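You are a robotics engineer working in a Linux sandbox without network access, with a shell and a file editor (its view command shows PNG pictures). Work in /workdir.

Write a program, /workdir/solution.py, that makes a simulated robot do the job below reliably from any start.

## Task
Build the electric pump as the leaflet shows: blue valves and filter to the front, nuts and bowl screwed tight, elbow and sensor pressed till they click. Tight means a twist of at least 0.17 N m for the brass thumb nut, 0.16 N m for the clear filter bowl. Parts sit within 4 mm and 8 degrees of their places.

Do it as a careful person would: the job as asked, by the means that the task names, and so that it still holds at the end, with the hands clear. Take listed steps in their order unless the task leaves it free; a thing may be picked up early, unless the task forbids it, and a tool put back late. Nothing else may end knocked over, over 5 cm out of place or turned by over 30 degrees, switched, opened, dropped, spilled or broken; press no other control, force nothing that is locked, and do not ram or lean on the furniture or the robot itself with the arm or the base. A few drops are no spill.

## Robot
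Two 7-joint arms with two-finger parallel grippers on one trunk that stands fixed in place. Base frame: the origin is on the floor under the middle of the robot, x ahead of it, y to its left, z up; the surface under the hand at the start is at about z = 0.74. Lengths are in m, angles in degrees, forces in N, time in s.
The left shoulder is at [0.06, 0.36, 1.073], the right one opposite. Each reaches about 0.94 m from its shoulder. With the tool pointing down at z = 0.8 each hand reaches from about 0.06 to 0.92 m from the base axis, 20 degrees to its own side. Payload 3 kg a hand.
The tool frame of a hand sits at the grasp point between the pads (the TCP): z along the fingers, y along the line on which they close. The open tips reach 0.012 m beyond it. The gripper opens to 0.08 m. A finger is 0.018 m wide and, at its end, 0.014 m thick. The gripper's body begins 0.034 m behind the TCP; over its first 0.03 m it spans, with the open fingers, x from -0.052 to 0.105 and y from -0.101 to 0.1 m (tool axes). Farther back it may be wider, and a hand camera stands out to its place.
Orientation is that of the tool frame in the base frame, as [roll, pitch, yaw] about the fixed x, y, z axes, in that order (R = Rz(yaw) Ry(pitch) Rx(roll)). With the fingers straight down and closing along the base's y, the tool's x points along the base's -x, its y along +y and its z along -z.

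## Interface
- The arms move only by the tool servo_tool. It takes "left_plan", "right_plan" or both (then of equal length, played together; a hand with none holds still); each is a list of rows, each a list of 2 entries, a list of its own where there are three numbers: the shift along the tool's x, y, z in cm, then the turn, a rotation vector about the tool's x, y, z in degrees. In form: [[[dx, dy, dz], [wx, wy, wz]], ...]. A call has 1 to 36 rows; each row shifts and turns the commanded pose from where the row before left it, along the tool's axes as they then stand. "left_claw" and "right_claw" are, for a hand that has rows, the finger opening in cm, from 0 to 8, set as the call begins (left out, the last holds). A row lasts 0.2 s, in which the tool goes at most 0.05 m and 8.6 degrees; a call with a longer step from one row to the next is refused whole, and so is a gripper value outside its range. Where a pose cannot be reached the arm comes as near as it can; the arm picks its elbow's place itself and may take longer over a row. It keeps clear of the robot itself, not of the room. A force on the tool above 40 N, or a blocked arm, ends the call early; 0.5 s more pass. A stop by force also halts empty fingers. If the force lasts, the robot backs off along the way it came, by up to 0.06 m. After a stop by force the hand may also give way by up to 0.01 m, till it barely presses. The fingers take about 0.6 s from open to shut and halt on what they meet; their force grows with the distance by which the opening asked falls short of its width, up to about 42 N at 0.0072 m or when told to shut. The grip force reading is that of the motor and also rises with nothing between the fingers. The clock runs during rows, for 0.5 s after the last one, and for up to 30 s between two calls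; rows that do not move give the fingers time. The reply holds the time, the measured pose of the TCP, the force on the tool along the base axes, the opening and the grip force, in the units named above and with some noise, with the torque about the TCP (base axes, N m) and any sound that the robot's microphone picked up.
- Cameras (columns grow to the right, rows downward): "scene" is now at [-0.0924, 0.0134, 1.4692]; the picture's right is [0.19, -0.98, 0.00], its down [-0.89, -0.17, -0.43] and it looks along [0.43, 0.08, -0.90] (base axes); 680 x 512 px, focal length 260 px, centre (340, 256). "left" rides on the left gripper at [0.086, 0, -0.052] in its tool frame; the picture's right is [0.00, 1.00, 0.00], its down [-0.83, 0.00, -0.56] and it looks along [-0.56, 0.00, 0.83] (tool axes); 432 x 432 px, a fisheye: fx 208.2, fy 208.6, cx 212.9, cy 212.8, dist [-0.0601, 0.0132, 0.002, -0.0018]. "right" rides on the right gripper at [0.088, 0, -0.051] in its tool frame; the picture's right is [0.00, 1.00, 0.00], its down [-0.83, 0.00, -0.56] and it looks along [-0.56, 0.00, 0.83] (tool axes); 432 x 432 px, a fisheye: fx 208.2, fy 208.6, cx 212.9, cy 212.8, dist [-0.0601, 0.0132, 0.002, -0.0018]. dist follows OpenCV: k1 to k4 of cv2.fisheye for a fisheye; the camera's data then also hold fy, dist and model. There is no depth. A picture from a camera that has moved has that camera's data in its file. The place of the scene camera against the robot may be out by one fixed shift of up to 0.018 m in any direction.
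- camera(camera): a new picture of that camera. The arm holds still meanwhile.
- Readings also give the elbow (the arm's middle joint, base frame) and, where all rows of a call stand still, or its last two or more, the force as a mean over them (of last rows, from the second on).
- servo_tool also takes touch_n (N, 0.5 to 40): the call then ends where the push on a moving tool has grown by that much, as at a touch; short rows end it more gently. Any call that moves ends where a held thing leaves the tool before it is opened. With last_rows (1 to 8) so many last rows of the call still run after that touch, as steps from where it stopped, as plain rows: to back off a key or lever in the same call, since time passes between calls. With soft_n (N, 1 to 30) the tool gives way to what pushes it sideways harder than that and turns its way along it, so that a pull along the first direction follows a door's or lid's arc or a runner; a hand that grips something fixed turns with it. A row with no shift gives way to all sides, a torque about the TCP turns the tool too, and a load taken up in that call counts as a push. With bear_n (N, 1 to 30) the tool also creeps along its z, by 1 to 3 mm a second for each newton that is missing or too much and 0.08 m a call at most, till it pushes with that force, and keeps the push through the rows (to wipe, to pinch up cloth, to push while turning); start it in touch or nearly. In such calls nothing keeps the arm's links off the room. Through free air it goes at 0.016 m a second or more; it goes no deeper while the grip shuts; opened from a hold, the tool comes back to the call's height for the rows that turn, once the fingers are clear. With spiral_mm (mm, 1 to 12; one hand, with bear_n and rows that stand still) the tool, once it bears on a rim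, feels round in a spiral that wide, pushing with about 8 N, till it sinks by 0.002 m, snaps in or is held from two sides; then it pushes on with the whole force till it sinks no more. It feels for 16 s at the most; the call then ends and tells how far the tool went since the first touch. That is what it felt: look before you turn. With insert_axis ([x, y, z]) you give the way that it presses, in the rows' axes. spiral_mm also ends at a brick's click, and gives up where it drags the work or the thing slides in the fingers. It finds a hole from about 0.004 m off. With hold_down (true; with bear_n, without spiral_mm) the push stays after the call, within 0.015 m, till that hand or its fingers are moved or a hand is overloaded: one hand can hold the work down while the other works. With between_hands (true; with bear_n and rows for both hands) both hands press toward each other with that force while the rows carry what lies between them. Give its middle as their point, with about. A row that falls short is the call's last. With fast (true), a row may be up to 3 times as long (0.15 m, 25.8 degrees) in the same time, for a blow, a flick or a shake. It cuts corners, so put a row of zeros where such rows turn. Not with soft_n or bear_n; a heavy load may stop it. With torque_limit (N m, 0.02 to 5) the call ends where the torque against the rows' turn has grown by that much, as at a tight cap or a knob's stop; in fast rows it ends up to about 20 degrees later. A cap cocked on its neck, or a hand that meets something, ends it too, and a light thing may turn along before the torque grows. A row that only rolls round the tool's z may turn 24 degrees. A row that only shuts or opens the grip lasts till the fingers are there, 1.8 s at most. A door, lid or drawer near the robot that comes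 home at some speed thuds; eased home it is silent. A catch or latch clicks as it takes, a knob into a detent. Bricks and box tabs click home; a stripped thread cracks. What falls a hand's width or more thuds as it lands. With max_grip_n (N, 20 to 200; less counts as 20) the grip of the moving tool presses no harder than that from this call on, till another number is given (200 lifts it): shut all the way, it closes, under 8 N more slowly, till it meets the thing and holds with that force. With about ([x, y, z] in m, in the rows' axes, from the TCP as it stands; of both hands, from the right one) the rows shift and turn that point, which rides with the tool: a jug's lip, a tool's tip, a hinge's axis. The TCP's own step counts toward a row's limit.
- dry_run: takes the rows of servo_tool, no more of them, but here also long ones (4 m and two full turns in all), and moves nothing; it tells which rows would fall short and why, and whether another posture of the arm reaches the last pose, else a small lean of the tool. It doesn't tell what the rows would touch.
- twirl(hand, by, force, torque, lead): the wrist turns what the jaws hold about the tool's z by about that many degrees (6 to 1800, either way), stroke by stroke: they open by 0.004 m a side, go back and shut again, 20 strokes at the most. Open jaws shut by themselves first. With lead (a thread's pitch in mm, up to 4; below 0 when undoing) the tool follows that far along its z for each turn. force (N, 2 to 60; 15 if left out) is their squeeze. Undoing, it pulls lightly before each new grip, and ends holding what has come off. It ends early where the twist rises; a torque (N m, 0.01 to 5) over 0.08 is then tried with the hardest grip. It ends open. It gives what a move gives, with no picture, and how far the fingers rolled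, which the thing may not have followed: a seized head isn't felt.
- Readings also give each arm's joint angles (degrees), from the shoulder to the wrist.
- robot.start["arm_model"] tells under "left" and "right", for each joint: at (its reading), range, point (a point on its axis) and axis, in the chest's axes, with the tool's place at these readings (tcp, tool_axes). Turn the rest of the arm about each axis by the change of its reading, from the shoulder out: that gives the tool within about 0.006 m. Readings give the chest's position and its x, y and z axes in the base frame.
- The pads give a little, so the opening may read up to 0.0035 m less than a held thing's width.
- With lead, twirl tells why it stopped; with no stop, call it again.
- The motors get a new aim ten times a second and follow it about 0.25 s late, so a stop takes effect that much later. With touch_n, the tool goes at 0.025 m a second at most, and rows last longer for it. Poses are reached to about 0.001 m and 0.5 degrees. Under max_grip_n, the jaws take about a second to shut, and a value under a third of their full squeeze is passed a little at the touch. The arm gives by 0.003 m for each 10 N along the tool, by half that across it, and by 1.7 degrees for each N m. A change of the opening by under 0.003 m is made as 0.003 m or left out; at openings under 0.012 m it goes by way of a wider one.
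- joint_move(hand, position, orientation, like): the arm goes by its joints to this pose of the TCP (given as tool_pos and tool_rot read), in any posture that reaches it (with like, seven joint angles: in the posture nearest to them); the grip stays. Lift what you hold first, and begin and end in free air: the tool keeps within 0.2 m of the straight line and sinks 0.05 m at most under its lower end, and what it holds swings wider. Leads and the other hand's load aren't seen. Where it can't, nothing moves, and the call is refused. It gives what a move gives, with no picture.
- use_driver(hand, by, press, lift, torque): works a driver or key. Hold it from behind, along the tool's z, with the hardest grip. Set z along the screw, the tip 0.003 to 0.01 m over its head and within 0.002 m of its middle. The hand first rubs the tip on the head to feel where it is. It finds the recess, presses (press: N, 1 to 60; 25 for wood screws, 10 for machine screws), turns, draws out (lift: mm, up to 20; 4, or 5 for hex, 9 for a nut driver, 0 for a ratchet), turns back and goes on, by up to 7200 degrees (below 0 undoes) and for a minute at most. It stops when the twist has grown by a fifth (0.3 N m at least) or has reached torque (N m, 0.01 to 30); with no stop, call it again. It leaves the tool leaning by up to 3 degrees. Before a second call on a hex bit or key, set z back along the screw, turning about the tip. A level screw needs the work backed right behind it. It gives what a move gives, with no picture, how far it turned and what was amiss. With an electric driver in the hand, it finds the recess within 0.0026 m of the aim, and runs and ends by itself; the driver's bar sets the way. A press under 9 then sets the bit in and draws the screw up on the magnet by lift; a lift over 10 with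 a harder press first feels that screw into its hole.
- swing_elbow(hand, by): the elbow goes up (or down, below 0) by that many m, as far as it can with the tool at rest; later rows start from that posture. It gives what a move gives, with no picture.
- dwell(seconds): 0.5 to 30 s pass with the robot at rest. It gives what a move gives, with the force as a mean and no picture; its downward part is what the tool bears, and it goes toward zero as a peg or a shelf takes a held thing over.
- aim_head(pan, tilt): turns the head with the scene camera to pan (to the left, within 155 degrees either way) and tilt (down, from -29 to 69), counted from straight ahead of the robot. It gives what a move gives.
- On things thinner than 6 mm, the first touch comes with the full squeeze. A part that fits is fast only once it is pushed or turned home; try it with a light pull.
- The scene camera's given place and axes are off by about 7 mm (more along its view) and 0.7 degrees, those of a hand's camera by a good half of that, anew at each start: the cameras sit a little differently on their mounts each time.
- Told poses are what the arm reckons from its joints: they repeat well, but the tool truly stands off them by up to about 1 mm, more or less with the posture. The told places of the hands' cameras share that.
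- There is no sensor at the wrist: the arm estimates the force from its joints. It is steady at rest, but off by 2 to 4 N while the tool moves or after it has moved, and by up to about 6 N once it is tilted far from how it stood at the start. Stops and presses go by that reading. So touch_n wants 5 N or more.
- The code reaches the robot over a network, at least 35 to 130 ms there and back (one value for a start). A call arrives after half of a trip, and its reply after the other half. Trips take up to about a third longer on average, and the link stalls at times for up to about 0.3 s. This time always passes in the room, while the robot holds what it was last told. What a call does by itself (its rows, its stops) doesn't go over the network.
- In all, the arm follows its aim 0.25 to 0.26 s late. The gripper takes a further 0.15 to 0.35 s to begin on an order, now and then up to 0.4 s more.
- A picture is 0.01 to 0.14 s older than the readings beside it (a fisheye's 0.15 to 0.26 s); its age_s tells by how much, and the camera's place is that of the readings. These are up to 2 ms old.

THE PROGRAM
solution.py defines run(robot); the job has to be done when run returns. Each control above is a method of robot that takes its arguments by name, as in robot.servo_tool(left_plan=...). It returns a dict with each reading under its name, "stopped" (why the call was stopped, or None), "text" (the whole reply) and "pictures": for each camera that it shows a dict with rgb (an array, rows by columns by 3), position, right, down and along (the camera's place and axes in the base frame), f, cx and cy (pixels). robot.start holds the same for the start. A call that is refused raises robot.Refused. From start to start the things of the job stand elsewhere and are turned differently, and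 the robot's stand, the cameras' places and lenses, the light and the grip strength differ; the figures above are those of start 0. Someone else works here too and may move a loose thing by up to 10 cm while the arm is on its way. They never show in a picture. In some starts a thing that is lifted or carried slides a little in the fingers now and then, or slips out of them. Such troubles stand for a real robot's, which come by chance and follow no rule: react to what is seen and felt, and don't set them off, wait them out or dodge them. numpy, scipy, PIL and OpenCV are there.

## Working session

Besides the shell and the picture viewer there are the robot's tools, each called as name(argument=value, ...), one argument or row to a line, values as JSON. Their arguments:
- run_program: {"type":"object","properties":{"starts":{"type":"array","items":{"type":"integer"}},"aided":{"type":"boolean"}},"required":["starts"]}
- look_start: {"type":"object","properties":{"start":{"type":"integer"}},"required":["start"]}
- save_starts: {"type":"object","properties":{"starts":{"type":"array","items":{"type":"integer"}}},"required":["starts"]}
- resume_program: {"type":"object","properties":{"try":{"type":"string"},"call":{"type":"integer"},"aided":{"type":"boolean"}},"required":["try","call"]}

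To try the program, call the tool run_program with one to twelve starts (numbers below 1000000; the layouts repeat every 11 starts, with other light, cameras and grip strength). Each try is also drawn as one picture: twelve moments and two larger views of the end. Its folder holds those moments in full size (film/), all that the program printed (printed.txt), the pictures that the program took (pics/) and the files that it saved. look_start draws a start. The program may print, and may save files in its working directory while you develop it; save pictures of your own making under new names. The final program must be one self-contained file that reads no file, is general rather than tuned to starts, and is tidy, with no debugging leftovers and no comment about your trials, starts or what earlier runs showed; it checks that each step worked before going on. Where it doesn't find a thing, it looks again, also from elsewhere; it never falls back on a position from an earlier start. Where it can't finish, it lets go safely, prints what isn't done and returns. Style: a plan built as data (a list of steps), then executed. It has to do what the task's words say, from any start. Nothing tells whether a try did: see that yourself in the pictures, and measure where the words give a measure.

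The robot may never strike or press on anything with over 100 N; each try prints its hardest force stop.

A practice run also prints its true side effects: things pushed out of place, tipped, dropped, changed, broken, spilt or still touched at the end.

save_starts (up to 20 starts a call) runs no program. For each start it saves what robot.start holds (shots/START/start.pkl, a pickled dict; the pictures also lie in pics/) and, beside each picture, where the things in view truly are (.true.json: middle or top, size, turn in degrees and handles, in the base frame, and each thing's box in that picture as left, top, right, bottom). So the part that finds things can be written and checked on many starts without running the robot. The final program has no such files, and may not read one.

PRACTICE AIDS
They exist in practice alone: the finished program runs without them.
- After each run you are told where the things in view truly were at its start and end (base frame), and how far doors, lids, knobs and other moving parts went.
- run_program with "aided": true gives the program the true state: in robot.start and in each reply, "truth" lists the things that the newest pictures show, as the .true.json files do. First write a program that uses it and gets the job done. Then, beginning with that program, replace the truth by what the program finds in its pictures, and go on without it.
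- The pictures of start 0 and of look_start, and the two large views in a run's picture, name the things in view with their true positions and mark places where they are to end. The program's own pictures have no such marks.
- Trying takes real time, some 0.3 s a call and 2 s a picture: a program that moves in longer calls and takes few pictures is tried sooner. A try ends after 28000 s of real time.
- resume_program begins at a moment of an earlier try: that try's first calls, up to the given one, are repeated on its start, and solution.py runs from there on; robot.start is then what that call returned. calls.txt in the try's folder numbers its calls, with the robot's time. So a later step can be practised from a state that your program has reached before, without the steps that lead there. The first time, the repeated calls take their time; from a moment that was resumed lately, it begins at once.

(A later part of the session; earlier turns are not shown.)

run_program(
  starts=[473,474,475,476,477,478,479,480,481,482,483,486],
  aided=true,
)

```text
start 473: the program ran to its end; ended at 1598 s after 497 calls; force stops 1, the hardest at 40 N; side effects: none; picture: runs/026_start473/film.png
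truly, at the start (base frame, m): brass drive hub middle [0.642, 0.124, 0.748], turned -164.0 degrees; steel bearing middle [0.321, 0.017, 0.745], turned 134.0 degrees; grey drive housing middle [0.379, 0.153, 0.75], turned 95.0 degrees; black diaphragm middle [0.609, -0.03, 0.758], turned -90.0 degrees; orange piston middle [0.699, -0.171, 0.747], turned -136.0 degrees; orange piston middle [0.546, -0.106, 0.755], turned -2.0 degrees; cream valve plate middle [0.403, 0.329, 0.749], turned 86.0 degrees; blue inlet valve middle [0.387, 0.033, 0.755], turned -26.0 degrees; blue inlet valve middle [0.379, -0.1, 0.758], turned -90.0 degrees; red outlet valve middle [0.379, -0.045, 0.758], turned -90.0 degrees; red outlet valve middle [0.379, -0.155, 0.758], turned -90.0 degrees; black pump head middle [0.43, 0.481, 0.756], turned 70.0 degrees; gauze filter middle [0.584, -0.125, 0.766], turned -90.0 degrees; brass thumb nut middle [0.439, -0.125, 0.755], turned -90.0 degrees; brass thumb nut middle [0.504, -0.125, 0.755], turned -90.0 degrees; clear filter bowl middle [0.557, -0.181, 0.766], turned -16.0 degrees
truly, at the end (base frame, m): grey drive housing middle [0.494, 0.16, 0.851], turned 90.0 degrees; black diaphragm middle [0.494, 0.16, 0.863], turned -90.0 degrees; cream valve plate middle [0.494, 0.16, 0.875], turned -90.0 degrees; black pump head middle [0.488, 0.159, 0.9], turned -90.0 degrees; gauze filter middle [0.447, 0.16, 0.92], turned 151.0 degrees; brass thumb nut middle [0.494, 0.118, 0.911], turned 149.0 degrees; brass thumb nut middle [0.494, 0.202, 0.911], turned 151.0 degrees; clear filter bowl middle [0.447, 0.159, 0.926], turned 109.0 degrees; white hose elbow middle [0.536, 0.149, 0.918], turned -89.0 degrees; green pressure sensor middle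 [0.495, 0.159, 0.918], turned -88.0 degrees
housing on the studs: the housing lies otherwise than it seemed
housing on the studs: there is no way to take the housing
right blue valve: the blue valve lies otherwise than it seemed
The pump is built.

start 474: the program ran to its end; ended at 1454 s after 476 calls; force stops 0; side effects: none; picture: runs/026_start474/film.png
truly, at the start (base frame, m): brass drive hub middle [0.586, 0.16, 0.748], turned 25.0 degrees; steel bearing middle [0.85, 0.168, 0.745], turned 16.0 degrees; grey drive housing middle [0.571, 0.257, 0.75], turned 33.0 degrees; black diaphragm middle [0.847, 0.014, 0.758], turned -90.0 degrees; orange piston middle [0.609, -0.231, 0.747], turned 99.0 degrees; orange piston middle [0.592, -0.149, 0.755], turned -127.0 degrees; cream valve plate middle [0.674, 0.391, 0.749], turned -99.0 degrees; blue inlet valve middle [0.617, 0.053, 0.758], turned -90.0 degrees; blue inlet valve middle [0.617, -0.057, 0.758], turned -90.0 degrees; red outlet valve middle [0.617, -0.002, 0.758], turned -90.0 degrees; red outlet valve middle [0.617, -0.112, 0.758], turned -90.0 degrees; black pump head middle [0.625, 0.609, 0.756], turned 151.0 degrees; gauze filter middle [0.822, -0.081, 0.766], turned -90.0 degrees; brass thumb nut middle [0.677, -0.082, 0.755], turned -90.0 degrees; brass thumb nut middle [0.742, -0.082, 0.755], turned -90.0 degrees; clear filter bowl middle [0.86, -0.156, 0.766], turned 158.0 degrees
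truly, at the end (base frame, m): grey drive housing middle [0.693, 0.21, 0.851], turned 90.0 degrees; black diaphragm middle [0.693, 0.21, 0.863], turned -90.0 degrees; cream valve plate middle [0.694, 0.21, 0.875], turned -90.0 degrees; black pump head middle [0.687, 0.209, 0.9], turned -90.0 degrees; gauze filter middle [0.646, 0.209, 0.92], turned 24.0 degrees; brass thumb nut middle [0.694, 0.252, 0.911], turned 103.0 degrees; brass thumb nut middle [0.694, 0.168, 0.911], turned 153.0 degrees; clear filter bowl middle [0.646, 0.209, 0.926], turned -146.0 degrees; white hose elbow middle [0.734, 0.199, 0.918], turned -92.0 degrees; green pressure sensor middle [0.694, 0.209, 0.918], turned -90.0 degrees
The pump is built.

start 475: the program ran to its end; ended at 1178 s after 470 calls; force stops 0; side effects: none; picture: runs/026_start475/film.png
truly, at the start (base frame, m): brass drive hub middle [0.682, 0.057, 0.748], turned 71.0 degrees; steel bearing middle [0.837, 0.069, 0.745], turned 149.0 degrees; grey drive housing middle [0.607, 0.136, 0.75], turned -107.0 degrees; black diaphragm middle [0.888, -0.056, 0.758], turned -87.0 degrees; orange piston middle [0.634, -0.333, 0.747], turned 139.0 degrees; orange piston middle [0.77, -0.038, 0.755], turned 137.0 degrees; cream valve plate middle [0.647, 0.285, 0.749], turned 20.0 degrees; blue inlet valve middle [0.645, -0.047, 0.757], turned -18.0 degrees; blue inlet valve middle [0.656, -0.122, 0.757], turned -55.0 degrees; red outlet valve middle [0.659, -0.084, 0.758], turned -87.0 degrees; red outlet valve middle [0.666, -0.194, 0.758], turned -87.0 degrees; black pump head middle [0.66, 0.429, 0.756], turned 57.0 degrees; gauze filter middle [0.869, -0.152, 0.766], turned -87.0 degrees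; brass thumb nut middle [0.724, -0.161, 0.755], turned -87.0 degrees; brass thumb nut middle [0.789, -0.157, 0.755], turned -87.0 degrees; clear filter bowl middle [0.897, -0.216, 0.766], turned -87.0 degrees
truly, at the end (base frame, m): brass drive hub middle [0.744, 0.111, 0.849], turned 61.0 degrees; steel bearing middle [0.745, 0.111, 0.85], turned 93.0 degrees; grey drive housing middle [0.743, 0.109, 0.851], turned -90.0 degrees; black diaphragm middle [0.892, -0.061, 0.758], turned -87.0 degrees; orange piston middle [0.624, -0.346, 0.747], turned 140.0 degrees; orange piston middle [0.629, 0.105, 0.747], turned 136.0 degrees; cream valve plate middle [0.647, 0.285, 0.749], turned 20.0 degrees; blue inlet valve middle [0.649, -0.048, 0.757], turned -19.0 degrees; red outlet valve middle [0.663, -0.086, 0.758], turned -87.0 degrees; black pump head middle [0.66, 0.429, 0.756], turned 57.0 degrees; gauze filter middle [0.629, 0.021, 0.758], turned -156.0 degrees; brass thumb nut middle [0.726, -0.163, 0.755], turned -87.0 degrees; brass thumb nut middle [0.593, -0.014, 0.747], turned -64.0 degrees; clear filter bowl middle [0.771, -0.081, 0.766], turned 174.0 degrees; white hose elbow middle [0.729, -0.238, 0.769], turned -87.0 degrees; green pressure sensor middle [0.794, -0.225, 0.762], turned -87.0 degrees
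bearing on the hub: the bearing is no longer there
Stopped: too many setbacks.  Not done: diaphragm on the housing; left piston; right piston; valve plate, blue rings to the front; left red valve; right red valve; left blue valve; right blue valve; pump head, filter socket to the front; left thumb nut; right thumb nut; filter in its socket; bowl over the filter; elbow in the rear port; sensor in the middle port.

start 476: the program ran to its end; ended at 2094 s after 678 calls; force stops 0; side effects: none; picture: runs/026_start476/film.png
truly, at the start (base frame, m): brass drive hub middle [0.656, -0.328, 0.748], turned 139.0 degrees; steel bearing middle [0.902, -0.247, 0.745], turned 93.0 degrees; grey drive housing middle [0.61, 0.256, 0.75], turned -158.0 degrees; black diaphragm middle [0.809, -0.08, 0.758], turned -90.0 degrees; orange piston middle [0.863, -0.197, 0.749], turned 28.0 degrees; orange piston middle [0.803, 0.073, 0.747], turned 99.0 degrees; cream valve plate middle [0.583, 0.089, 0.749], turned 154.0 degrees; blue inlet valve middle [0.579, -0.04, 0.758], turned -90.0 degrees; blue inlet valve middle [0.553, -0.139, 0.755], turned -104.0 degrees; red outlet valve middle [0.579, -0.095, 0.758], turned -90.0 degrees; red outlet valve middle [0.579, -0.205, 0.758], turned -90.0 degrees; black pump head middle [0.641, 0.535, 0.756], turned -16.0 degrees; gauze filter middle [0.784, -0.175, 0.766], turned -90.0 degrees; brass thumb nut middle [0.639, -0.175, 0.755], turned -90.0 degrees; brass thumb nut middle [0.704, -0.175, 0.755], turned -90.0 degrees; clear filter bowl middle [0.809, -0.24, 0.766], turned -90.0 degrees
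truly, at the end (base frame, m): grey drive housing middle [0.694, 0.11, 0.851], turned -90.0 degrees; cream valve plate middle [0.695, 0.109, 0.875], turned -90.0 degrees; black pump head middle [0.686, 0.109, 0.9], turned -90.0 degrees; gauze filter middle [0.645, 0.109, 0.92], turned -171.0 degrees; brass thumb nut middle [0.694, 0.152, 0.911], turned -158.0 degrees; brass thumb nut middle [0.694, 0.068, 0.911], turned 179.0 degrees; clear filter bowl middle [0.645, 0.109, 0.926], turned -170.0 degrees; white hose elbow middle [0.689, 0.028, 0.749], turned 136.0 degrees; green pressure sensor middle [0.706, -0.236, 0.762], turned -89.0 degrees
left piston: the piston does not find its way in
right piston: the piston does not sit right
right blue valve: the fingers missed the blue valve
right blue valve: the blue valve is no longer there
right blue valve: the blue valve does not sit right
left thumb nut: the thumb nut slipped out of the fingers
bowl over the filter: the bowl slipped out of the fingers
elbow in the rear port: the elbow slipped out of the fingers
elbow in the rear port: the elbow is no longer there
Stopped: no elbow is to be found.  Not done: elbow in the rear port; sensor in the middle port.

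start 477: the program ran to its end; ended at 1385 s after 436 calls; force stops 0; side effects: none; picture: runs/026_start477/film.png
truly, at the start (base frame, m): brass drive hub middle [0.845, -0.149, 0.748], turned 114.0 degrees; steel bearing middle [0.551, 0.152, 0.745], turned -22.0 degrees; grey drive housing middle [0.591, 0.45, 0.75], turned 138.0 degrees; black diaphragm middle [0.759, -0.03, 0.758], turned -90.0 degrees; orange piston middle [0.607, -0.045, 0.755], turned -34.0 degrees; orange piston middle [0.482, 0.085, 0.747], turned 170.0 degrees; cream valve plate middle [0.619, 0.29, 0.749], turned -74.0 degrees; blue inlet valve middle [0.545, 0.015, 0.757], turned 24.0 degrees; blue inlet valve middle [0.529, -0.1, 0.758], turned -90.0 degrees; red outlet valve middle [0.529, -0.045, 0.758], turned -90.0 degrees; red outlet valve middle [0.529, -0.155, 0.758], turned -90.0 degrees; black pump head middle [0.609, 0.602, 0.756], turned 12.0 degrees; gauze filter middle [0.734, -0.125, 0.766], turned -90.0 degrees; brass thumb nut middle [0.589, -0.125, 0.755], turned -90.0 degrees; brass thumb nut middle [0.654, -0.125, 0.755], turned -90.0 degrees; clear filter bowl middle [0.759, -0.19, 0.766], turned -90.0 degrees
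truly, at the end (base frame, m): grey drive housing middle [0.643, 0.16, 0.851], turned 90.0 degrees; black diaphragm middle [0.643, 0.16, 0.863], turned -90.0 degrees; cream valve plate middle [0.643, 0.16, 0.875], turned -90.0 degrees; black pump head middle [0.636, 0.16, 0.9], turned -90.0 degrees; gauze filter middle [0.595, 0.159, 0.92], turned -167.0 degrees; brass thumb nut middle [0.644, 0.202, 0.911], turned 104.0 degrees; brass thumb nut middle [0.644, 0.118, 0.911], turned 147.0 degrees; clear filter bowl middle [0.595, 0.16, 0.926], turned -42.0 degrees; white hose elbow middle [0.684, 0.149, 0.918], turned -92.0 degrees; green pressure sensor middle [0.643, 0.16, 0.918], turned 90.0 degrees
The pump is built.

start 478: the program ran to its end; ended at 1559 s after 478 calls; force stops 0; side effects: none; picture: runs/026_start478/film.png
truly, at the start (base frame, m): brass drive hub middle [0.597, -0.302, 0.754], turned 171.0 degrees; steel bearing middle [0.761, -0.017, 0.752], turned -113.0 degrees; grey drive housing middle [0.668, 0.322, 0.75], turned -69.0 degrees; black diaphragm middle [0.84, -0.093, 0.758], turned -88.0 degrees; orange piston middle [0.792, 0.091, 0.747], turned -79.0 degrees; orange piston middle [0.533, -0.085, 0.747], turned 67.0 degrees; cream valve plate middle [0.576, 0.106, 0.749], turned 136.0 degrees; black pump head middle [0.621, 0.551, 0.756], turned 47.0 degrees; gauze filter middle [0.818, -0.189, 0.766], turned -88.0 degrees; brass thumb nut middle [0.673, -0.194, 0.755], turned -88.0 degrees; brass thumb nut middle [0.74, -0.21, 0.755], turned -103.0 degrees; clear filter bowl middle [0.845, -0.253, 0.766], turned -88.0 degrees; white hose elbow middle [0.676, -0.269, 0.769], turned -88.0 degrees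; green pressure sensor middle [0.74, -0.257, 0.762], turned -88.0 degrees; chrome spout middle [0.629, -0.47, 0.758], turned -90.0 degrees
truly, at the end (base frame, m): grey drive housing middle [0.695, 0.11, 0.851], turned -90.0 degrees; black diaphragm middle [0.694, 0.111, 0.863], turned -90.0 degrees; cream valve plate middle [0.694, 0.11, 0.875], turned -90.0 degrees; black pump head middle [0.687, 0.11, 0.9], turned -89.0 degrees; gauze filter middle [0.647, 0.109, 0.92], turned -164.0 degrees; brass thumb nut middle [0.694, 0.152, 0.911], turned 122.0 degrees; brass thumb nut middle [0.694, 0.068, 0.911], turned 132.0 degrees; clear filter bowl middle [0.646, 0.109, 0.926], turned -9.0 degrees; white hose elbow middle [0.735, 0.1, 0.918], turned -90.0 degrees; green pressure sensor middle [0.694, 0.11, 0.918], turned 92.0 degrees
The pump is built.

start 479: the program ran to its end; ended at 1398 s after 449 calls; force stops 1, the hardest at 40 N; side effects: none; picture: runs/026_start479/film.png
truly, at the start (base frame, m): brass drive hub middle [0.445, 0.089, 0.748], turned -145.0 degrees; steel bearing middle [0.796, -0.093, 0.745], turned -13.0 degrees; grey drive housing middle [0.486, 0.277, 0.75], turned -107.0 degrees; black diaphragm middle [0.709, -0.03, 0.758], turned -90.0 degrees; orange piston middle [0.415, -0.006, 0.747], turned -176.0 degrees; orange piston middle [0.587, -0.303, 0.747], turned -161.0 degrees; cream valve plate middle [0.606, 0.344, 0.749], turned -89.0 degrees; blue inlet valve middle [0.479, 0.01, 0.758], turned -90.0 degrees; blue inlet valve middle [0.479, -0.1, 0.758], turned -90.0 degrees; red outlet valve middle [0.461, -0.029, 0.755], turned 43.0 degrees; red outlet valve middle [0.479, -0.155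, 0.758], turned -90.0 degrees; black pump head middle [0.533, 0.528, 0.756], turned 15.0 degrees; gauze filter middle [0.711, -0.117, 0.766], turned -25.0 degrees; brass thumb nut middle [0.539, -0.125, 0.755], turned -90.0 degrees; brass thumb nut middle [0.604, -0.125, 0.755], turned -90.0 degrees; clear filter bowl middle [0.709, -0.19, 0.766], turned -90.0 degrees
truly, at the end (base frame, m): grey drive housing middle [0.593, 0.16, 0.851], turned -90.0 degrees; black diaphragm middle [0.593, 0.16, 0.863], turned -90.0 degrees; cream valve plate middle [0.593, 0.16, 0.875], turned -90.0 degrees; black pump head middle [0.588, 0.159, 0.9], turned -90.0 degrees; gauze filter middle [0.546, 0.16, 0.92], turned -144.0 degrees; brass thumb nut middle [0.594, 0.202, 0.911], turned 104.0 degrees; brass thumb nut middle [0.594, 0.118, 0.911], turned 151.0 degrees; clear filter bowl middle [0.547, 0.159, 0.926], turned -28.0 degrees; white hose elbow middle [0.636, 0.149, 0.918], turned -88.0 degrees; green pressure sensor middle [0.595, 0.159, 0.918], turned 88.0 degrees
The pump is built.

start 480: the program ran to its end; ended at 1535 s after 460 calls; force stops 0; side effects: none; picture: runs/026_start480/film.png
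truly, at the start (base frame, m): brass drive hub middle [0.5, 0.29, 0.748], turned 127.0 degrees; steel bearing middle [0.368, 0.223, 0.745], turned -115.0 degrees; grey drive housing middle [0.347, 0.33, 0.75], turned -104.0 degrees; black diaphragm middle [0.601, -0.022, 0.758], turned -83.0 degrees; orange piston middle [0.592, 0.168, 0.747], turned 127.0 degrees; orange piston middle [0.453, -0.025, 0.755], turned 152.0 degrees; cream valve plate middle [0.465, 0.394, 0.749], turned -107.0 degrees; blue inlet valve middle [0.368, -0.009, 0.758], turned -83.0 degrees; blue inlet valve middle [0.381, -0.118, 0.758], turned -83.0 degrees; red outlet valve middle [0.374, -0.063, 0.758], turned -83.0 degrees; red outlet valve middle [0.385, -0.155, 0.757], turned 114.0 degrees; black pump head middle [0.419, 0.575, 0.756], turned -6.0 degrees; gauze filter middle [0.587, -0.119, 0.766], turned -83.0 degrees; brass thumb nut middle [0.452, -0.125, 0.755], turned 137.0 degrees; brass thumb nut middle [0.508, -0.129, 0.755], turned -83.0 degrees; clear filter bowl middle [0.62, -0.181, 0.766], turned -83.0 degrees
truly, at the end (base frame, m): grey drive housing middle [0.494, 0.16, 0.851], turned -90.0 degrees; black diaphragm middle [0.494, 0.16, 0.863], turned -90.0 degrees; cream valve plate middle [0.494, 0.161, 0.875], turned -90.0 degrees; black pump head middle [0.488, 0.159, 0.9], turned -90.0 degrees; gauze filter middle [0.447, 0.16, 0.92], turned 36.0 degrees; brass thumb nut middle [0.494, 0.202, 0.911], turned -14.0 degrees; brass thumb nut middle [0.494, 0.118, 0.911], turned 154.0 degrees; clear filter bowl middle [0.447, 0.159, 0.926], turned -57.0 degrees; white hose elbow middle [0.536, 0.149, 0.918], turned -89.0 degrees; green pressure sensor middle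 [0.495, 0.159, 0.918], turned 90.0 degrees
housing on the studs: the fingers missed the housing
housing on the studs: the housing lies otherwise than it seemed
housing on the studs: the housing lies otherwise than it seemed
right piston: the piston lies otherwise than it seemed
right piston: the piston lies otherwise than it seemed
The pump is built.

start 481: the program ran to its end; ended at 747 s after 311 calls; force stops 0; side effects: none; picture: runs/026_start481/film.png
truly, at the start (base frame, m): brass drive hub middle [0.528, 0.146, 0.748], turned 28.0 degrees; steel bearing middle [0.266, 0.064, 0.745], turned 116.0 degrees; grey drive housing middle [0.315, 0.224, 0.75], turned -28.0 degrees; black diaphragm middle [0.559, 0.02, 0.758], turned -90.0 degrees; orange piston middle [0.652, -0.003, 0.747], turned -6.0 degrees; orange piston middle [0.36, 0.117, 0.747], turned 97.0 degrees; cream valve plate middle [0.329, 0.355, 0.749], turned -124.0 degrees; blue inlet valve middle [0.329, 0.06, 0.758], turned -90.0 degrees; blue inlet valve middle [0.329, -0.05, 0.758], turned -90.0 degrees; red outlet valve middle [0.32, 0.028, 0.755], turned -179.0 degrees; red outlet valve middle [0.329, -0.105, 0.758], turned -90.0 degrees; black pump head middle [0.38, 0.56, 0.756], turned -166.0 degrees; gauze filter middle [0.534, -0.075, 0.766], turned -90.0 degrees; brass thumb nut middle [0.389, -0.075, 0.755], turned -90.0 degrees; brass thumb nut middle [0.454, -0.075, 0.755], turned -90.0 degrees; clear filter bowl middle [0.559, -0.14, 0.766], turned -90.0 degrees
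truly, at the end (base frame, m): grey drive housing middle [0.443, 0.21, 0.851], turned 90.0 degrees; black diaphragm middle [0.443, 0.21, 0.863], turned -90.0 degrees; orange piston middle [0.444, 0.194, 0.869], turned -163.0 degrees; cream valve plate middle [0.443, 0.21, 0.875], turned -90.0 degrees; blue inlet valve middle [0.329, 0.06, 0.758], turned -90.0 degrees; blue inlet valve middle [0.329, -0.05, 0.758], turned -90.0 degrees; red outlet valve middle [0.43, 0.229, 0.89], turned 145.0 degrees; red outlet valve middle [0.456, 0.226, 0.886], turned 180.0 degrees; black pump head middle [0.38, 0.56, 0.756], turned -166.0 degrees; gauze filter middle [0.534, -0.075, 0.766], turned -90.0 degrees; brass thumb nut middle [0.389, -0.075, 0.755], turned -90.0 degrees; brass thumb nut middle [0.454, -0.075, 0.755], turned -90.0 degrees; clear filter bowl middle [0.559, -0.14, 0.766], turned -90.0 degrees; white hose elbow middle [0.375, -0.159, 0.757], turned -5.0 degrees; green pressure sensor middle [0.454, -0.14, 0.762], turned -90.0 degrees
left piston: the piston is no longer there
right red valve: the red valve lies otherwise than it seemed
right red valve: the red valve slipped out of the fingers
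Stopped: no red valve is to be found.  Not done: right red valve; left blue valve; right blue valve; pump head, filter socket to the front; left thumb nut; right thumb nut; filter in its socket; bowl over the filter; elbow in the rear port; sensor in the middle port.

start 482: the program ran to its end; ended at 1646 s after 515 calls; force stops 1, the hardest at 40 N; side effects: none; picture: runs/026_start482/film.png
truly, at the start (base frame, m): brass drive hub middle [0.611, -0.366, 0.748], turned 145.0 degrees; steel bearing middle [0.891, -0.139, 0.745], turned -169.0 degrees; grey drive housing middle [0.593, 0.34, 0.75], turned 42.0 degrees; black diaphragm middle [0.804, -0.075, 0.758], turned -90.0 degrees; orange piston middle [0.596, 0.183, 0.747], turned 38.0 degrees; orange piston middle [0.552, -0.339, 0.747], turned -93.0 degrees; cream valve plate middle [0.828, 0.088, 0.749], turned 172.0 degrees; blue inlet valve middle [0.56, -0.049, 0.757], turned 56.0 degrees; blue inlet valve middle [0.574, -0.147, 0.758], turned -90.0 degrees; red outlet valve middle [0.574, -0.092, 0.758], turned -90.0 degrees; red outlet valve middle [0.585, -0.224, 0.755], turned -25.0 degrees; black pump head middle [0.596, 0.484, 0.756], turned 86.0 degrees; gauze filter middle [0.779, -0.17, 0.766], turned -90.0 degrees; brass thumb nut middle [0.634, -0.171, 0.755], turned -90.0 degrees; brass thumb nut middle [0.699, -0.171, 0.755], turned -90.0 degrees; clear filter bowl middle [0.813, -0.224, 0.766], turned 111.0 degrees
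truly, at the end (base frame, m): grey drive housing middle [0.695, 0.109, 0.851], turned 90.0 degrees; black diaphragm middle [0.695, 0.109, 0.863], turned 90.0 degrees; cream valve plate middle [0.695, 0.109, 0.875], turned -90.0 degrees; black pump head middle [0.688, 0.111, 0.9], turned -90.0 degrees; gauze filter middle [0.646, 0.11, 0.92], turned 170.0 degrees; brass thumb nut middle [0.694, 0.152, 0.911], turned 155.0 degrees; brass thumb nut middle [0.694, 0.068, 0.911], turned -177.0 degrees; clear filter bowl middle [0.647, 0.111, 0.926], turned -178.0 degrees; white hose elbow middle [0.736, 0.1, 0.918], turned -92.0 degrees; green pressure sensor middle [0.695, 0.111, 0.918], turned 91.0 degrees
diaphragm on the housing: the fingers met something on their way to the diaphragm
diaphragm on the housing: the diaphragm lies otherwise than it seemed
right red valve: the red valve lies otherwise than it seemed
left blue valve: the blue valve lies otherwise than it seemed
The pump is built.

start 483: the program ran to its end; ended at 875 s after 322 calls; force stops 1, the hardest at 40 N; side effects: none; picture: runs/026_start483/film.png
truly, at the start (base frame, m): brass drive hub middle [0.317, -0.227, 0.748], turned -152.0 degrees; steel bearing middle [0.531, 0.01, 0.753], turned 106.0 degrees; grey drive housing middle [0.359, 0.17, 0.75], turned -74.0 degrees; black diaphragm middle [0.624, -0.035, 0.758], turned -91.0 degrees; orange piston middle [0.625, 0.123, 0.747], turned -10.0 degrees; orange piston middle [0.709, -0.07, 0.747], turned 114.0 degrees; cream valve plate middle [0.335, 0.319, 0.749], turned 81.0 degrees; blue inlet valve middle [0.395, 0.007, 0.758], turned -91.0 degrees; blue inlet valve middle [0.394, -0.103, 0.758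], turned -91.0 degrees; red outlet valve middle [0.394, -0.048, 0.758], turned -91.0 degrees; red outlet valve middle [0.393, -0.158, 0.758], turned -91.0 degrees; black pump head middle [0.392, 0.466, 0.756], turned -168.0 degrees; gauze filter middle [0.591, -0.144, 0.766], turned 160.0 degrees; brass thumb nut middle [0.445, -0.143, 0.755], turned 96.0 degrees; brass thumb nut middle [0.519, -0.129, 0.755], turned -91.0 degrees; clear filter bowl middle [0.623, -0.195, 0.766], turned -91.0 degrees
truly, at the end (base frame, m): grey drive housing middle [0.494, 0.159, 0.851], turned -90.0 degrees; black diaphragm middle [0.495, 0.16, 0.863], turned -90.0 degrees; cream valve plate middle [0.494, 0.16, 0.875], turned -90.0 degrees; blue inlet valve middle [0.482, 0.143, 0.886], turned -128.0 degrees; blue inlet valve middle [0.482, 0.175, 0.886], turned -73.0 degrees; red outlet valve middle [0.506, 0.143, 0.886], turned -180.0 degrees; red outlet valve middle [0.507, 0.176, 0.886], turned 177.0 degrees; black pump head middle [0.322, 0.444, 0.756], turned -166.0 degrees; gauze filter middle [0.592, -0.145, 0.766], turned 160.0 degrees; brass thumb nut middle [0.446, -0.144, 0.755], turned 97.0 degrees; brass thumb nut middle [0.519, -0.13, 0.755], turned -90.0 degrees; clear filter bowl middle [0.623, -0.195, 0.766], turned -90.0 degrees; white hose elbow middle [0.453, -0.205, 0.769], turned -90.0 degrees; green pressure sensor middle [0.518, -0.195, 0.762], turned -90.0 degrees; electric pump leaflet middle [0.606, 0.488, 0.873], turned -99.0 degrees
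re is no free way for the hand
pump head, filter socket to the front: there is no free way for the hand
pump head, filter socket to the front: there is no free way for the hand
pump head, filter socket to the front: there is no free way for the hand
pump head, filter socket to the front: there is no free way for the hand
pump head, filter socket to the front: there is no free way for the hand
pump head, filter socket to the front: there is no free way for the hand
pump head, filter socket to the front: there is no free way for the hand
pump head, filter socket to the front: there is no free way for the hand
pump head, filter socket to the front: there is no free way for the hand
pump head, filter socket to the front: there is no free way for the hand
pump head, filter socket to the front: there is no free way for the hand
pump head, filter socket to the front: there is no free way for the hand
pump head, filter socket to the front: there is no free way for the hand
pump head, filter socket to the front: there is no free way for the hand
pump head, filter socket to the front: there is no free way for the hand
pump head, filter socket to the front: there is no free way for the hand
pump head, filter socket to the front: there is no free way for the hand
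pump head, filter socket to the front: there is no free way for the hand
pump head, filter socket to the front: there is no free way for the hand
pump head, filter socket to the front: there is no free way for the hand
pump head, filter socket to the front: there is no free way for the hand
pump head, filter socket to the front: there is no free way for the hand
pump head, filter socket to the front: there is no free way for the hand
pump head, filter socket to the front: there is no free way for the hand
pump head, filter socket to the front: there is no free way for the hand
pump head, filter socket to the front: there is no free way for the hand
pump head, filter socket to the front: there is no free way for the hand
pump head, filter socket to the front: there is no free way for the hand
pump head, filter socket to the front: there is no free way for the hand
pump head, filter socket to the front: there is no free way for the hand
pump head, filter socket to the front: there is no free way for the hand
Stopped: too many setbacks.  Not done: pump head, filter socket to the front; left thumb nut; right thumb nut; filter in its socket; bowl over the filter; elbow in the rear port; sensor in the middle port.

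start 486: the program ran to its end; ended at 2256 s after 650 calls; force stops 1, the hardest at 40 N; side effects: hp leaflet was pushed out of place; picture: runs/026_start486/film.png
truly, at the start (base frame, m): brass drive hub middle [0.682, 0.056, 0.748], turned 71.0 degrees; steel bearing middle [0.837, 0.068, 0.745], turned 149.0 degrees; grey drive housing middle [0.607, 0.136, 0.75], turned -107.0 degrees; black diaphragm middle [0.888, -0.056, 0.758], turned -87.0 degrees; orange piston middle [0.634, -0.334, 0.747], turned 139.0 degrees; orange piston middle [0.77, -0.038, 0.755], turned 137.0 degrees; cream valve plate middle [0.647, 0.285, 0.749], turned 20.0 degrees; black pump head middle [0.66, 0.429, 0.756], turned 57.0 degrees; gauze filter middle [0.869, -0.153, 0.766], turned -87.0 degrees; brass thumb nut middle [0.724, -0.161, 0.755], turned -87.0 degrees; brass thumb nut middle [0.789, -0.157, 0.755], turned -87.0 degrees; clear filter bowl middle [0.897, -0.216, 0.766], turned -87.0 degrees; white hose elbow middle [0.728, -0.237, 0.769], turned -87.0 degrees; green pressure sensor middle [0.793, -0.222, 0.762], turned -87.0 degrees; chrome spout middle [0.679, -0.47, 0.758], turned -90.0 degrees
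truly, at the end (base frame, m): grey drive housing middle [0.744, 0.109, 0.851], turned -90.0 degrees; cream valve plate middle [0.744, 0.111, 0.875], turned -89.0 degrees; black pump head middle [0.737, 0.111, 0.9], turned -91.0 degrees; gauze filter middle [0.696, 0.111, 0.92], turned -69.0 degrees; brass thumb nut middle [0.744, 0.152, 0.911], turned 4.0 degrees; brass thumb nut middle [0.744, 0.068, 0.911], turned 22.0 degrees; clear filter bowl middle [0.898, -0.216, 0.766], turned -87.0 degrees; white hose elbow middle [0.73, -0.236, 0.769], turned -87.0 degrees; green pressure sensor middle [0.794, -0.222, 0.762], turned -87.0 degrees
bearing on the hub: the bearing lies otherwise than it seemed
bearing on the hub: the bearing lies otherwise than it seemed
bearing on the hub: there is no way to take the bearing
bearing on the hub: the bearing is no longer there
diaphragm on the housing: the diaphragm lies otherwise than it seemed
diaphragm on the housing: the diaphragm lies otherwise than it seemed
diaphragm on the housing: the diaphragm lies otherwise than it seemed
diaphragm on the housing: the diaphragm lies otherwise than it seemed
diaphragm on the housing: the diaphragm lies otherwise than it seemed
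diaphragm on the housing: the diaphragm lies otherwise than it seemed
bowl over the filter: there is no way to take the bowl
Stopped: no bowl is to be found.  Not done: bowl over the filter; elbow in the rear port; sensor in the middle port.
```

```bash
cd /workdir; sed -n '/== bearing/,$p' runs/026_start475/log.txt | grep -v "held\|saw" | cut -c1-130 | head -70
```

```text
51 121s == bearing on the hub cpu 81
51 121s pull mat right [  4.  -69.9   0. ]
54 163s     servo  z 760.1 w 0.0 [0.6 0.6 1.7] TOUCH  
55 170s     servo {'bear_n': 12} z 760.1 w 0.0 [ 1.4  8.2 11.6]   
60 178s   mat [65.7 -0.4] 0.4
60 178s slide bearing [42. 93.] right c43 [70.  0.] 25
68 232s     servo {'bear_n': 5} z 762.5 w 79.4 [0.4 5.4 5.5]   
69 234s take bearing [109.  94.] right c13 40 40 (0, 0, 3.5)
74 255s   LOST bearing 0.60 moved 0 e[  0.7 -58.4   0.1] tilt 0/0
74 255s   FOUND bearing [48. 93.] 0.74 e[-0.5  3.1  0.1] tilt 0/0
74 255s !! bearing on the hub: the bearing is no longer there
74 255s slide bearing [48. 93.] right c25 [70.  0.] 24
82 306s     servo  z 766.0 w 80.2 [1.5 1.4 1.9] TOUCH  
83 314s     servo {'bear_n': 5} z 766.0 w 80.2 [1.6 1.9 5. ]   
84 316s take bearing [118.  95.] right c15 40 40 (0, 0, 3.5)
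100 364s     servo  z 864.7 w 33.8 [0.9 0.8 0.6] TOUCH  
101 369s   in 2.9
106 375s   inspect 0.59 [0.8 2.2 0. ] -91 e[-0.3  1.4 -0.4] tilt 0/0
106 375s == housing on the studs cpu 685
106 375s take housing [ -26. -138.] right c10 20 20 (0, 0, 0)
120 419s     servo  z 895.7 w 55.5 [-1.4  1.3 -1.8] TOUCH  
121 439s     servo {'bear_n': 10, 'spiral_mm': 4} z 862.2 w 55.5 [6.2 2.7 7.3]   
121 439s   in 1.2
126 445s   inspect 0.82 [-0.6 -0.   0. ] -90 e[ 0.2  1.2 -0.4] tilt 0/0 yaw -0
126 445s == diaphragm on the housing cpu 701
126 445s pull mat right [-59.9  -3.8  -0. ]
129 460s     servo  z 760.1 w 0.0 [ 1.1 -0.3  1.5] TOUCH  
130 468s     servo {'bear_n': 12} z 760.1 w 0.0 [ 6.2 -0.1 10.8]   
135 477s   mat [ 66.8 -59.6] 0.1
135 477s take filter [333.  70.] right c6 0 0 to [  88. -116.]
149 513s     servo  z 768.2 w 25.1 [0.3 0.9 2.1] TOUCH  
151 516s take piston [219. -30.] right c10 0 0 to [   4. -116.]
165 552s     servo  z 755.9 w 22.4 [0.4 0.1 1.7] TOUCH  
167 555s take thumb nut [336. -10.] right c8 0 0 to [ 136. -152.]
181 586s     servo  z 756.8 w 23.9 [-0.4  0.1  2.5] TOUCH  
183 590s take bowl [396. 100.] right c13 30 30 to [256. -32.]
198 630s     servo  z 777.3 w 41.8 [0.1 0.6 1.4] TOUCH  
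200 634s take bowl [256. -32.] right c7 0 0 to [256. -32.]
214 667s     servo  z 774.5 w 42.6 [1.  1.2 2.7] TOUCH  
216 671s take bowl [256. -31.] right c7 0 0 to [256. -32.]
230 696s     servo  z 776.3 w 42.6 [-0.3  0.6  2.6] TOUCH  
232 699s take bowl [255. -31.] right c7 0 0 to [256. -44.]
246 727s     servo  z 775.7 w 42.2 [-0.9  1.6  1.7] TOUCH  
248 730s take bowl [256. -44.] right c7 0 0 to [256. -44.]
262 755s     servo  z 775.8 w 42.2 [-1.1  0.7  2.7] TOUCH  
264 759s take bowl [256. -44.] right c7 0 0 to [256. -44.]
278 784s     servo  z 774.9 w 42.2 [0.7 2.  2. ] TOUCH  
280 788s take bowl [256. -44.] right c7 0 0 to [256. -44.]
294 817s     servo  z 776.2 w 42.2 [0.  0.6 1.7] TOUCH  
296 820s take bowl [256. -44.] right c7 0 0 to [256. -44.]
310 847s     servo  z 775.9 w 42.2 [-0.5  0.5  1.3] TOUCH  
312 850s take bowl [256. -44.] right c7 0 0 to [256. -44.]
326 884s     servo  z 776.7 w 42.2 [0.  1.3 1.8] TOUCH  
328 888s take bowl [255. -44.] right c7 0 0 to [256. -32.]
342 923s     servo  z 774.7 w 42.2 [-1.8  1.   2.3] TOUCH  
344 926s take bowl [256. -32.] right c7 0 0 to [256. -32.]
358 960s     servo  z 776.5 w 42.2 [0.3 0.7 2.1] TOUCH  
360 964s take bowl [257. -32.] right c7 0 0 to [256. -32.]
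374 990s     servo  z 775.6 w 42.2 [-1.1 -0.2  2.2] TOUCH  
376 994s take bowl [256. -31.] right c7 0 0 to [256. -44.]
390 1021s     servo  z 776.4 w 42.2 [-1.5  1.3  2. ] TOUCH  
392 1024s take bowl [255. -43.] right c7 0 0 to [256. -44.]
406 1050s     servo  z 775.6 w 41.8 [-0.4  0.3  2.3] TOUCH  
408 1054s take bowl [256. -44.] right c7 0 0 to [256. -44.]
422 1080s     servo  z 776.3 w 42.2 [-2.1  0.9  2.3] TOUCH  
424 1083s take bowl [256. -43.] right c7 0 0 to [256. -44.]
438 1108s     servo  z 775.9 w 41.8 [-1.   1.2  2.3] TOUCH  
440 1112s take bowl [256. -44.] right c7 0 0 to [256. -44.]
449 1131s !! Stopped: too many setbacks.  Not done: diaphragm on the housing; left piston; right piston; valve plate, blue rings t
454 1142s     servo  z 775.3 w 42.2 [-0.9 -0.1  1.9] TOUCH  
```

```bash
cd /workdir; sed -n '/== pump head/,$p' runs/026_start483/log.txt | cut -c1-170 | uniq -f2 | head -24; echo; sed -n '/== right red/,$p' runs/026_start481/log.txt | cut -c1-150 | head -40; echo;  sed -n '/== elbow/,$p' runs/026_start476/log.txt | cut -c1-150 | head -40
```

```text
255 620s == pump head, filter socket to the front cpu 178
255 620s take pump head [-306. -102.] left c4 10 10 (0, 0, 42.8)
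257 636s     JOINTS left [  55.  -62.  -96.  157.  -76.   70. -142.]
259 638s     JOINTS left [  63.  -63.  -99.  158.  -78.   68. -133.]
260 638s   saw pump head 0.66 moved 2 e[-0.7 -1.1  1. ] tilt 1/0 yaw 0
261 640s     JOINTS left [  62.  -62.  -99.  158.  -79.   67. -133.]
262 643s     JOINTS left [  67.  -63. -107.  156.  -85.   64. -131.]
263 646s     JOINTS left [  69.  -64. -110.  155.  -89.   64. -130.]
264 651s     JOINTS left [  69.  -64. -110.  156.  -88.   64. -130.]
264 651s     servo  z 763.2 w 56.0 [1.1 0.5 0.5] the arm was blocked (forearm on something outside)  
265 651s     JOINTS left [  69.  -64. -110.  156.  -88.   64. -130.]
266 652s     servo  z 764.0 w 56.0 [-0.9  0.1  0.7] the arm was blocked (forearm on something outside)  
267 654s     JOINTS left [  69.  -64. -110.  156.  -88.   64. -130.]
267 654s     servo  z 764.2 w 56.0 [-0.2  0.1  0.3] the arm was blocked (forearm on something outside)  
268 655s     JOINTS left [  69.  -64. -110.  156.  -88.   64. -130.]
269 656s     servo  z 764.9 w 56.0 [1.1 0.8 0.2] the arm was blocked (forearm on something outside)  
270 657s     JOINTS left [  69.  -64. -110.  156.  -88.   64. -130.]
270 657s !! pump head, filter socket to the front: the hand did not arrive: stopped in row 2 (left hand): the arm was blocked (forearm on something outside); the commande
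271 658s     JOINTS left [  69.  -64. -110.  156.  -87.   64. -130.]
271 658s     servo  z 764.7 w 56.0 [0.3 0.5 0.8] the arm was blocked (forearm on something outside)  
271 658s !! pump head, filter socket to the front: there is no free way for the hand
272 660s     JOINTS left [  69.  -64. -110.  156.  -87.   64. -130.]
272 660s     servo  z 764.5 w 56.0 [-0.3 -1.1  1.6] the arm was blocked (forearm on something outside)  
272 660s !! pump head, filter socket to the front: there is no free way for the hand

203 495s == right red valve cpu 205
203 495s take red valve [ 181. -124.] right c4 0 0 (16, 12, 36.7)
208 510s   saw red valve 0.70 moved 3 e[ 0.3 -1.   0.5] tilt 101/101
208 510s !! right red valve: the red valve lies otherwise than it seemed
208 510s take red valve [ 183. -123.] right c31 21 21 to [   4. -108.]
212 521s   saw red valve 0.69 moved 0 e[ 0.4 -1.3  0.5] tilt 101/101
219 537s   held w12.8 before e[ 0.7  0.2 -0.7] tilt 101/101 after e[ 0.7  0.2 -0.7] tilt 101/101
222 544s     servo  z 756.9 w 12.8 [0.  0.7 2.4] TOUCH  
224 547s take red valve [   4. -115.] right c18 11 90 (-16, -12, 36.7)
228 558s   saw red valve 0.57 moved 2 e[ 0.7 -0.6  0.5] tilt 101/101
231 566s     servo  z 753.9 w 30.8 [0.1 0.6 1.8] TOUCH  
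236 579s   held w11.0 before e[1.1 2.  4.1] tilt 0/23 after e[1.1 2.  4.1] tilt 0/23
239 582s     servo  z 905.9 w 11.0 [2.7 0.8 4.2] TOUCH  
240 587s     servo {'bear_n': 10, 'spiral_mm': 4} z 909.1 w 0.0 [ 1.6 -0.1  2.8] the held thing left the tool  
248 604s !! right red valve: the red valve slipped out of the fingers
248 604s SEARCH red valve
305 726s !! Stopped: no red valve is to be found.  Not done: right red valve; left blue valve; right blue valve; pump head, filter socket to the front
310 743s   mat [ 0.6 -0. ] -0.1
311 747s end cpu 267 mem ['220612']

549 1743s == elbow in the rear port cpu 489
549 1743s take elbow [ 360. -122.] left c2 0 0 (0, 41, 57.3)
554 1761s   saw elbow 0.58 moved 1 e[-0.5  0.2  1. ] tilt 0/0 yaw 2
560 1775s     servo  z 978.4 w 0.0 [-0.8 -2.1  0.5] the held thing left the tool thud 
567 1785s !! elbow in the rear port: the elbow slipped out of the fingers
567 1785s SEARCH elbow
586 1842s   FOUND elbow [462.  66.] 0.44 e[ 120.1 -101.2  -19.6] tilt 90/0 yaw 83
586 1842s slide elbow [462.  66.] right c18 [-46.2 -19.1] 0
590 1880s   saw elbow 0.44 moved 0 e[  97.1 -367.2  -12.6] tilt 90/160 yaw -98
594 1894s     servo {'bear_n': 5} z 760.0 w 79.3 [ 1.2 -2.2  5.2]   
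595 1896s take elbow [416.  47.] right c84 20 20 to [ 239. -102.]
599 1914s   LOST elbow 0.44 moved 0 e[  80.1 -327.   -12.6] tilt 90/161 yaw -95
605 1925s !! elbow in the rear port: the elbow is no longer there
605 1925s SEARCH elbow
662 2054s !! Stopped: no elbow is to be found.  Not done: elbow in the rear port; sensor in the middle port.
667 2065s   mat [ -4.6 -70. ] 0.5
670 2074s     servo  z 760.2 w 0.0 [1.6 0.9 2. ] TOUCH  
671 2082s     servo {'bear_n': 12} z 760.3 w 0.0 [ 0.8  0.9 11.9]   
676 2090s   mat [-2. -0.] 1.0
677 2094s end cpu 651 mem ['238200']
```

```bash
cd /workdir; sed -n '/== bearing/,/== left piston/p' runs/026_start486/log.txt | grep -v "held" | cut -c1-140 | head -70; grep -n "blocked\|passed its\|JOINTS\|REACH" runs/026_start486/log.txt | cut -c1-150 | head -30;  sed -n '/== bowl/,$p' runs/026_start486/log.txt | cut -c1-140 | head
```

```text
52 124s == bearing on the hub cpu 74
52 124s pull mat right [  4.  -69.9   0. ]
55 165s     servo  z 760.2 w 0.0 [0.3 0.8 1.3] TOUCH  
56 172s     servo {'bear_n': 12} z 760.2 w 0.0 [-0.4  6.6 11.1]   
61 181s   mat [66.   0.9] -0.1
61 181s pull mat right [  3.9 -69.9   0. ]
64 221s     servo  z 760.1 w 0.0 [-0.6 -0.3  0.4] TOUCH  
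65 229s     servo {'bear_n': 12} z 760.0 w 0.0 [ 0.9  5.1 12. ]   
70 238s   mat [131.7   1.3] -0.6
70 238s slide bearing [41. 93.] right c43 [32. -0.] 25
74 277s   saw bearing 0.69 moved 3 e[-1.9 -0.2 -0.1] tilt 0/0
74 277s !! bearing on the hub: the bearing lies otherwise than it seemed
74 277s slide bearing [43. 91.] right c43 [70. -0.] 26
78 316s   saw bearing 0.54 moved 4 e[ 1.4  2.3 -0.1] tilt 0/0
78 316s !! bearing on the hub: the bearing lies otherwise than it seemed
78 316s !! bearing on the hub: there is no way to take the bearing
78 316s SEARCH bearing
88 360s   FOUND bearing [43. 93.] 0.68 e[ 0.1 -0.  -0.1] tilt 0/0
88 360s slide bearing [43. 93.] right c34 [70. -0.] 24
92 400s   saw bearing 0.66 moved 2 e[-1.8  0.3 -0.1] tilt 0/0
95 407s     servo  z 766.4 w 80.0 [-0.2  1.1  1. ] TOUCH  
96 408s     servo  z 767.0 w 80.0 [ 1.   0.6 -0.1] TOUCH  
97 416s     servo {'bear_n': 5} z 754.8 w 79.4 [-0.4  7.5  5. ]   
98 418s take bearing [112.  91.] right c12 40 40 (0, 0, 3.5)
103 435s   LOST bearing 0.66 moved 0 e[ -0.8 -66.7  -0.1] tilt 0/0
103 435s   FOUND bearing [46. 91.] 0.72 e[-0.7 -0.7 -0.1] tilt 0/0
103 435s !! bearing on the hub: the bearing is no longer there
103 435s slide bearing [46. 91.] right c29 [95. -0.] 23
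108 480s   saw bearing 0.70 moved 1 e[-1.5  0.  -0.1] tilt 0/0
111 487s     servo  z 765.9 w 80.0 [0.  0.2 0.9] TOUCH  
112 494s     servo {'bear_n': 5} z 765.6 w 80.0 [0.5 2.8 2.7]   
113 497s take bearing [141.  90.] right c12 40 40 (0, 0, 3.5)
118 514s   saw bearing 0.76 moved 3 e[-0.7 -1.7 -0.1] tilt 0/0
129 542s     servo  z 876.1 w 33.7 [0.9 2.4 0.7] TOUCH  
131 549s     servo  z 869.5 w 33.7 [ 0.3  1.  -0.9] TOUCH  
132 557s   in 0.6
137 562s   inspect 0.76 [-1.3 -1.7  0. ] -89 e[-1.7 -1.  -0.6] tilt 0/0
137 562s == housing on the studs cpu 1352
137 562s take housing [ -26. -138.] right c10 20 20 (0, 0, 0)
141 578s   saw housing 0.76 moved 3 e[-0.2  0.3  2. ] tilt 0/0 yaw -0
152 603s   in 8.0
157 608s   inspect 0.62 [-0.6 -0.1  1.8] -90 e[-1.  -0.4  1.1] tilt 0/0 yaw -0
157 608s == diaphragm on the housing cpu 1362
157 608s slide diaphragm [300. 155.] right c8 [ -0. -70.] 7
161 647s   saw diaphragm 0.94 moved 6 e[ 1.9 -1.4 -0.1] tilt 0/0 yaw -1
164 656s     servo  z 774.6 w 79.6 [-0.9  0.3  2.1] TOUCH  
165 664s     servo {'bear_n': 5} z 761.4 w 79.6 [ 2.8 -2.5  6.2]   
170 671s   mat [136.1  -0.3] -0.6
170 671s take diaphragm [310.  83.] right c20 0 0 to [ 136. -104.]
174 680s   saw diaphragm 0.38 moved 44 e[ 6.7 -6.2 -8.1] tilt 0/16 yaw -21
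174 680s !! diaphragm on the housing: the diaphragm lies otherwise than it seemed
174 680s slide diaphragm [310. 127.] right c15 [ 19.1 -46.2] 0
178 714s   saw diaphragm 0.63 moved 9 e[ 1.  -1.8 -2.1] tilt 7/16 yaw -0
181 721s     servo  z 773.1 w 79.4 [0.1 0.9 2.6] TOUCH  
183 730s     servo {'bear_n': 5} z 766.6 w 79.8 [2.9 1.5 4.2]   
188 737s   mat [136.1  -0.8] -0.6
188 737s take diaphragm [325.  75.] right c23 7 0 to [ 136. -104.]
192 746s   saw diaphragm 0.79 moved 23 e[ 0.3 -0.9 -1.5] tilt 4/9 yaw -0
192 746s !! diaphragm on the housing: the diaphragm lies otherwise than it seemed
192 746s take diaphragm [315.  96.] right c22 4 0 to [ 136. -104.]
196 757s   saw diaphragm 0.92 moved 1 e[-0.2  0.1 -0.4] tilt 9/9 yaw -0
196 757s !! diaphragm on the housing: the diaphragm lies otherwise than it seemed
196 757s slide diaphragm [314.  95.] right c7 [18.5 -7.7] 0
200 778s   saw diaphragm 0.93 moved 1 e[-0.3  0.4  0.7] tilt 7/9 yaw -1
203 788s     servo  z 770.5 w 79.4 [0.2 0.5 1.6] TOUCH  
204 796s     servo {'bear_n': 5} z 768.6 w 79.6 [0.2 3.4 4.8]   
209 804s   mat [139.5  -0.9] -0.8
209 804s take diaphragm [335.  88.] right c22 0 0 to [ 136. -104.]
213 812s   saw diaphragm 0.85 moved 20 e[ 0.3 -1.4 -0.4] tilt 8/8 yaw -0
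213 812s !! diaphragm on the housing: the diaphragm lies otherwise than it seemed
153:402 1297s     JOINTS right [-129.   47.  158.  107.  -18.  116.   27.]
154:403 1303s     JOINTS right [  0. -40.  -0. 109.  -0. 112.  -0.]
183:483 1475s     JOINTS right [ 129.   48. -158.  108.   18.  116.  -28.]
184:484 1482s     JOINTS right [  0. -40.  -0. 109.   0. 111.   0.]
193:502 1664s     twirl {'by': 1800} z 924.0 w 38.2 [ 0.2 -0.1  0.4] the force on the tool passed its limit at 40 N (the readings are from after the  
202:525 1830s     JOINTS left [-100.  -55.  121.  107.   59.   55.   46.]
203:527 1832s     JOINTS left [-102.  -61.  123.   95.   59.   58.   54.]
205:529 1833s     JOINTS left [-102.  -61.  124.   95.   59.   58.   54.]
206:530 1835s     JOINTS left [-104.  -64.  126.   94.   61.   56.   53.]
207:531 1838s     JOINTS left [-105.  -66.  127.   93.   62.   55.   52.]
208:532 1839s     JOINTS left [-105.  -66.  127.   93.   62.   55.   52.]
209:533 1841s     JOINTS left [-104.  -64.  125.   94.   61.   57.   53.]
578 2106s == bowl over the filter cpu 1622
578 2106s !! bowl over the filter: there is no way to take the bowl
578 2106s SEARCH bowl
635 2214s !! Stopped: no bowl is to be found.  Not done: bowl over the filter; elbow in the rear port; sensor in the middle port.
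640 2226s   mat [134.6  -1. ] -0.2
643 2235s     servo  z 760.1 w 0.0 [-0.4  0.5  0.8] TOUCH  
644 2243s     servo {'bear_n': 12} z 760.3 w 0.0 [-0.7 -1.5 11.3]   
649 2251s   mat [-0.2  1.5] -0.2
650 2256s end cpu 1644 mem ['220936']
```

```bash
cd /workdir; for s in 473 474 475 476 477 478 479 480 481 482 483 486; do echo $s $(grep -c JOINTS runs/026_start$s/log.txt) $(tail -1 runs/026_start$s/log.txt); done; grep -H "blocked\|passed its" runs/026_start*/log.txt | grep -v "start483\|start486" | sed 's/runs.026_start//; s/.log.txt//' | cut -c1-150; sed -n 254,262p runs/026_start483/calls.txt | cut -c1-260
```

```text
473 28 497 1598s end cpu 258 mem ['224796']
474 0 476 1454s end cpu 276 mem ['216900']
475 0 470 1178s end cpu 821 mem ['219172']
476 10 677 2094s end cpu 651 mem ['238200']
477 0 436 1385s end cpu 228 mem ['205816']
478 14 478 1559s end cpu 408 mem ['209644']
479 15 449 1398s end cpu 385 mem ['226016']
480 24 460 1534s end cpu 317 mem ['252796']
481 0 311 747s end cpu 267 mem ['220612']
482 7 515 1646s end cpu 382 mem ['212332']
483 23 322 875s end cpu 219 mem ['221332']
486 11 650 2256s end cpu 1644 mem ['220936']
473:328 944s     twirl {'by': 1800} z 924.3 w 38.2 [0.5 1.2 0.7] the force on the tool passed its limit at 40 N (the readings are from after the   0.0
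479:269 654s     servo  z 772.1 w 10.8 [ 0.3 -1.  -1.8] the force on the tool passed its limit at 40 N (the readings are from after the   
482:83 206s     servo {'bear_n': 10, 'spiral_mm': 4} z 876.0 w 32.9 [ 1.5 -0.6  2. ] the force on the tool passed its limit at 40 N (the readings are 
254 619.9 s servo_tool
255 620.0 s camera
256 629.2 s servo_tool
257 636.1 s servo_tool
258 636.2 s camera
259 638.0 s servo_tool
260 638.1 s camera
261 640.4 s servo_tool
262 643.0 s servo_tool
```

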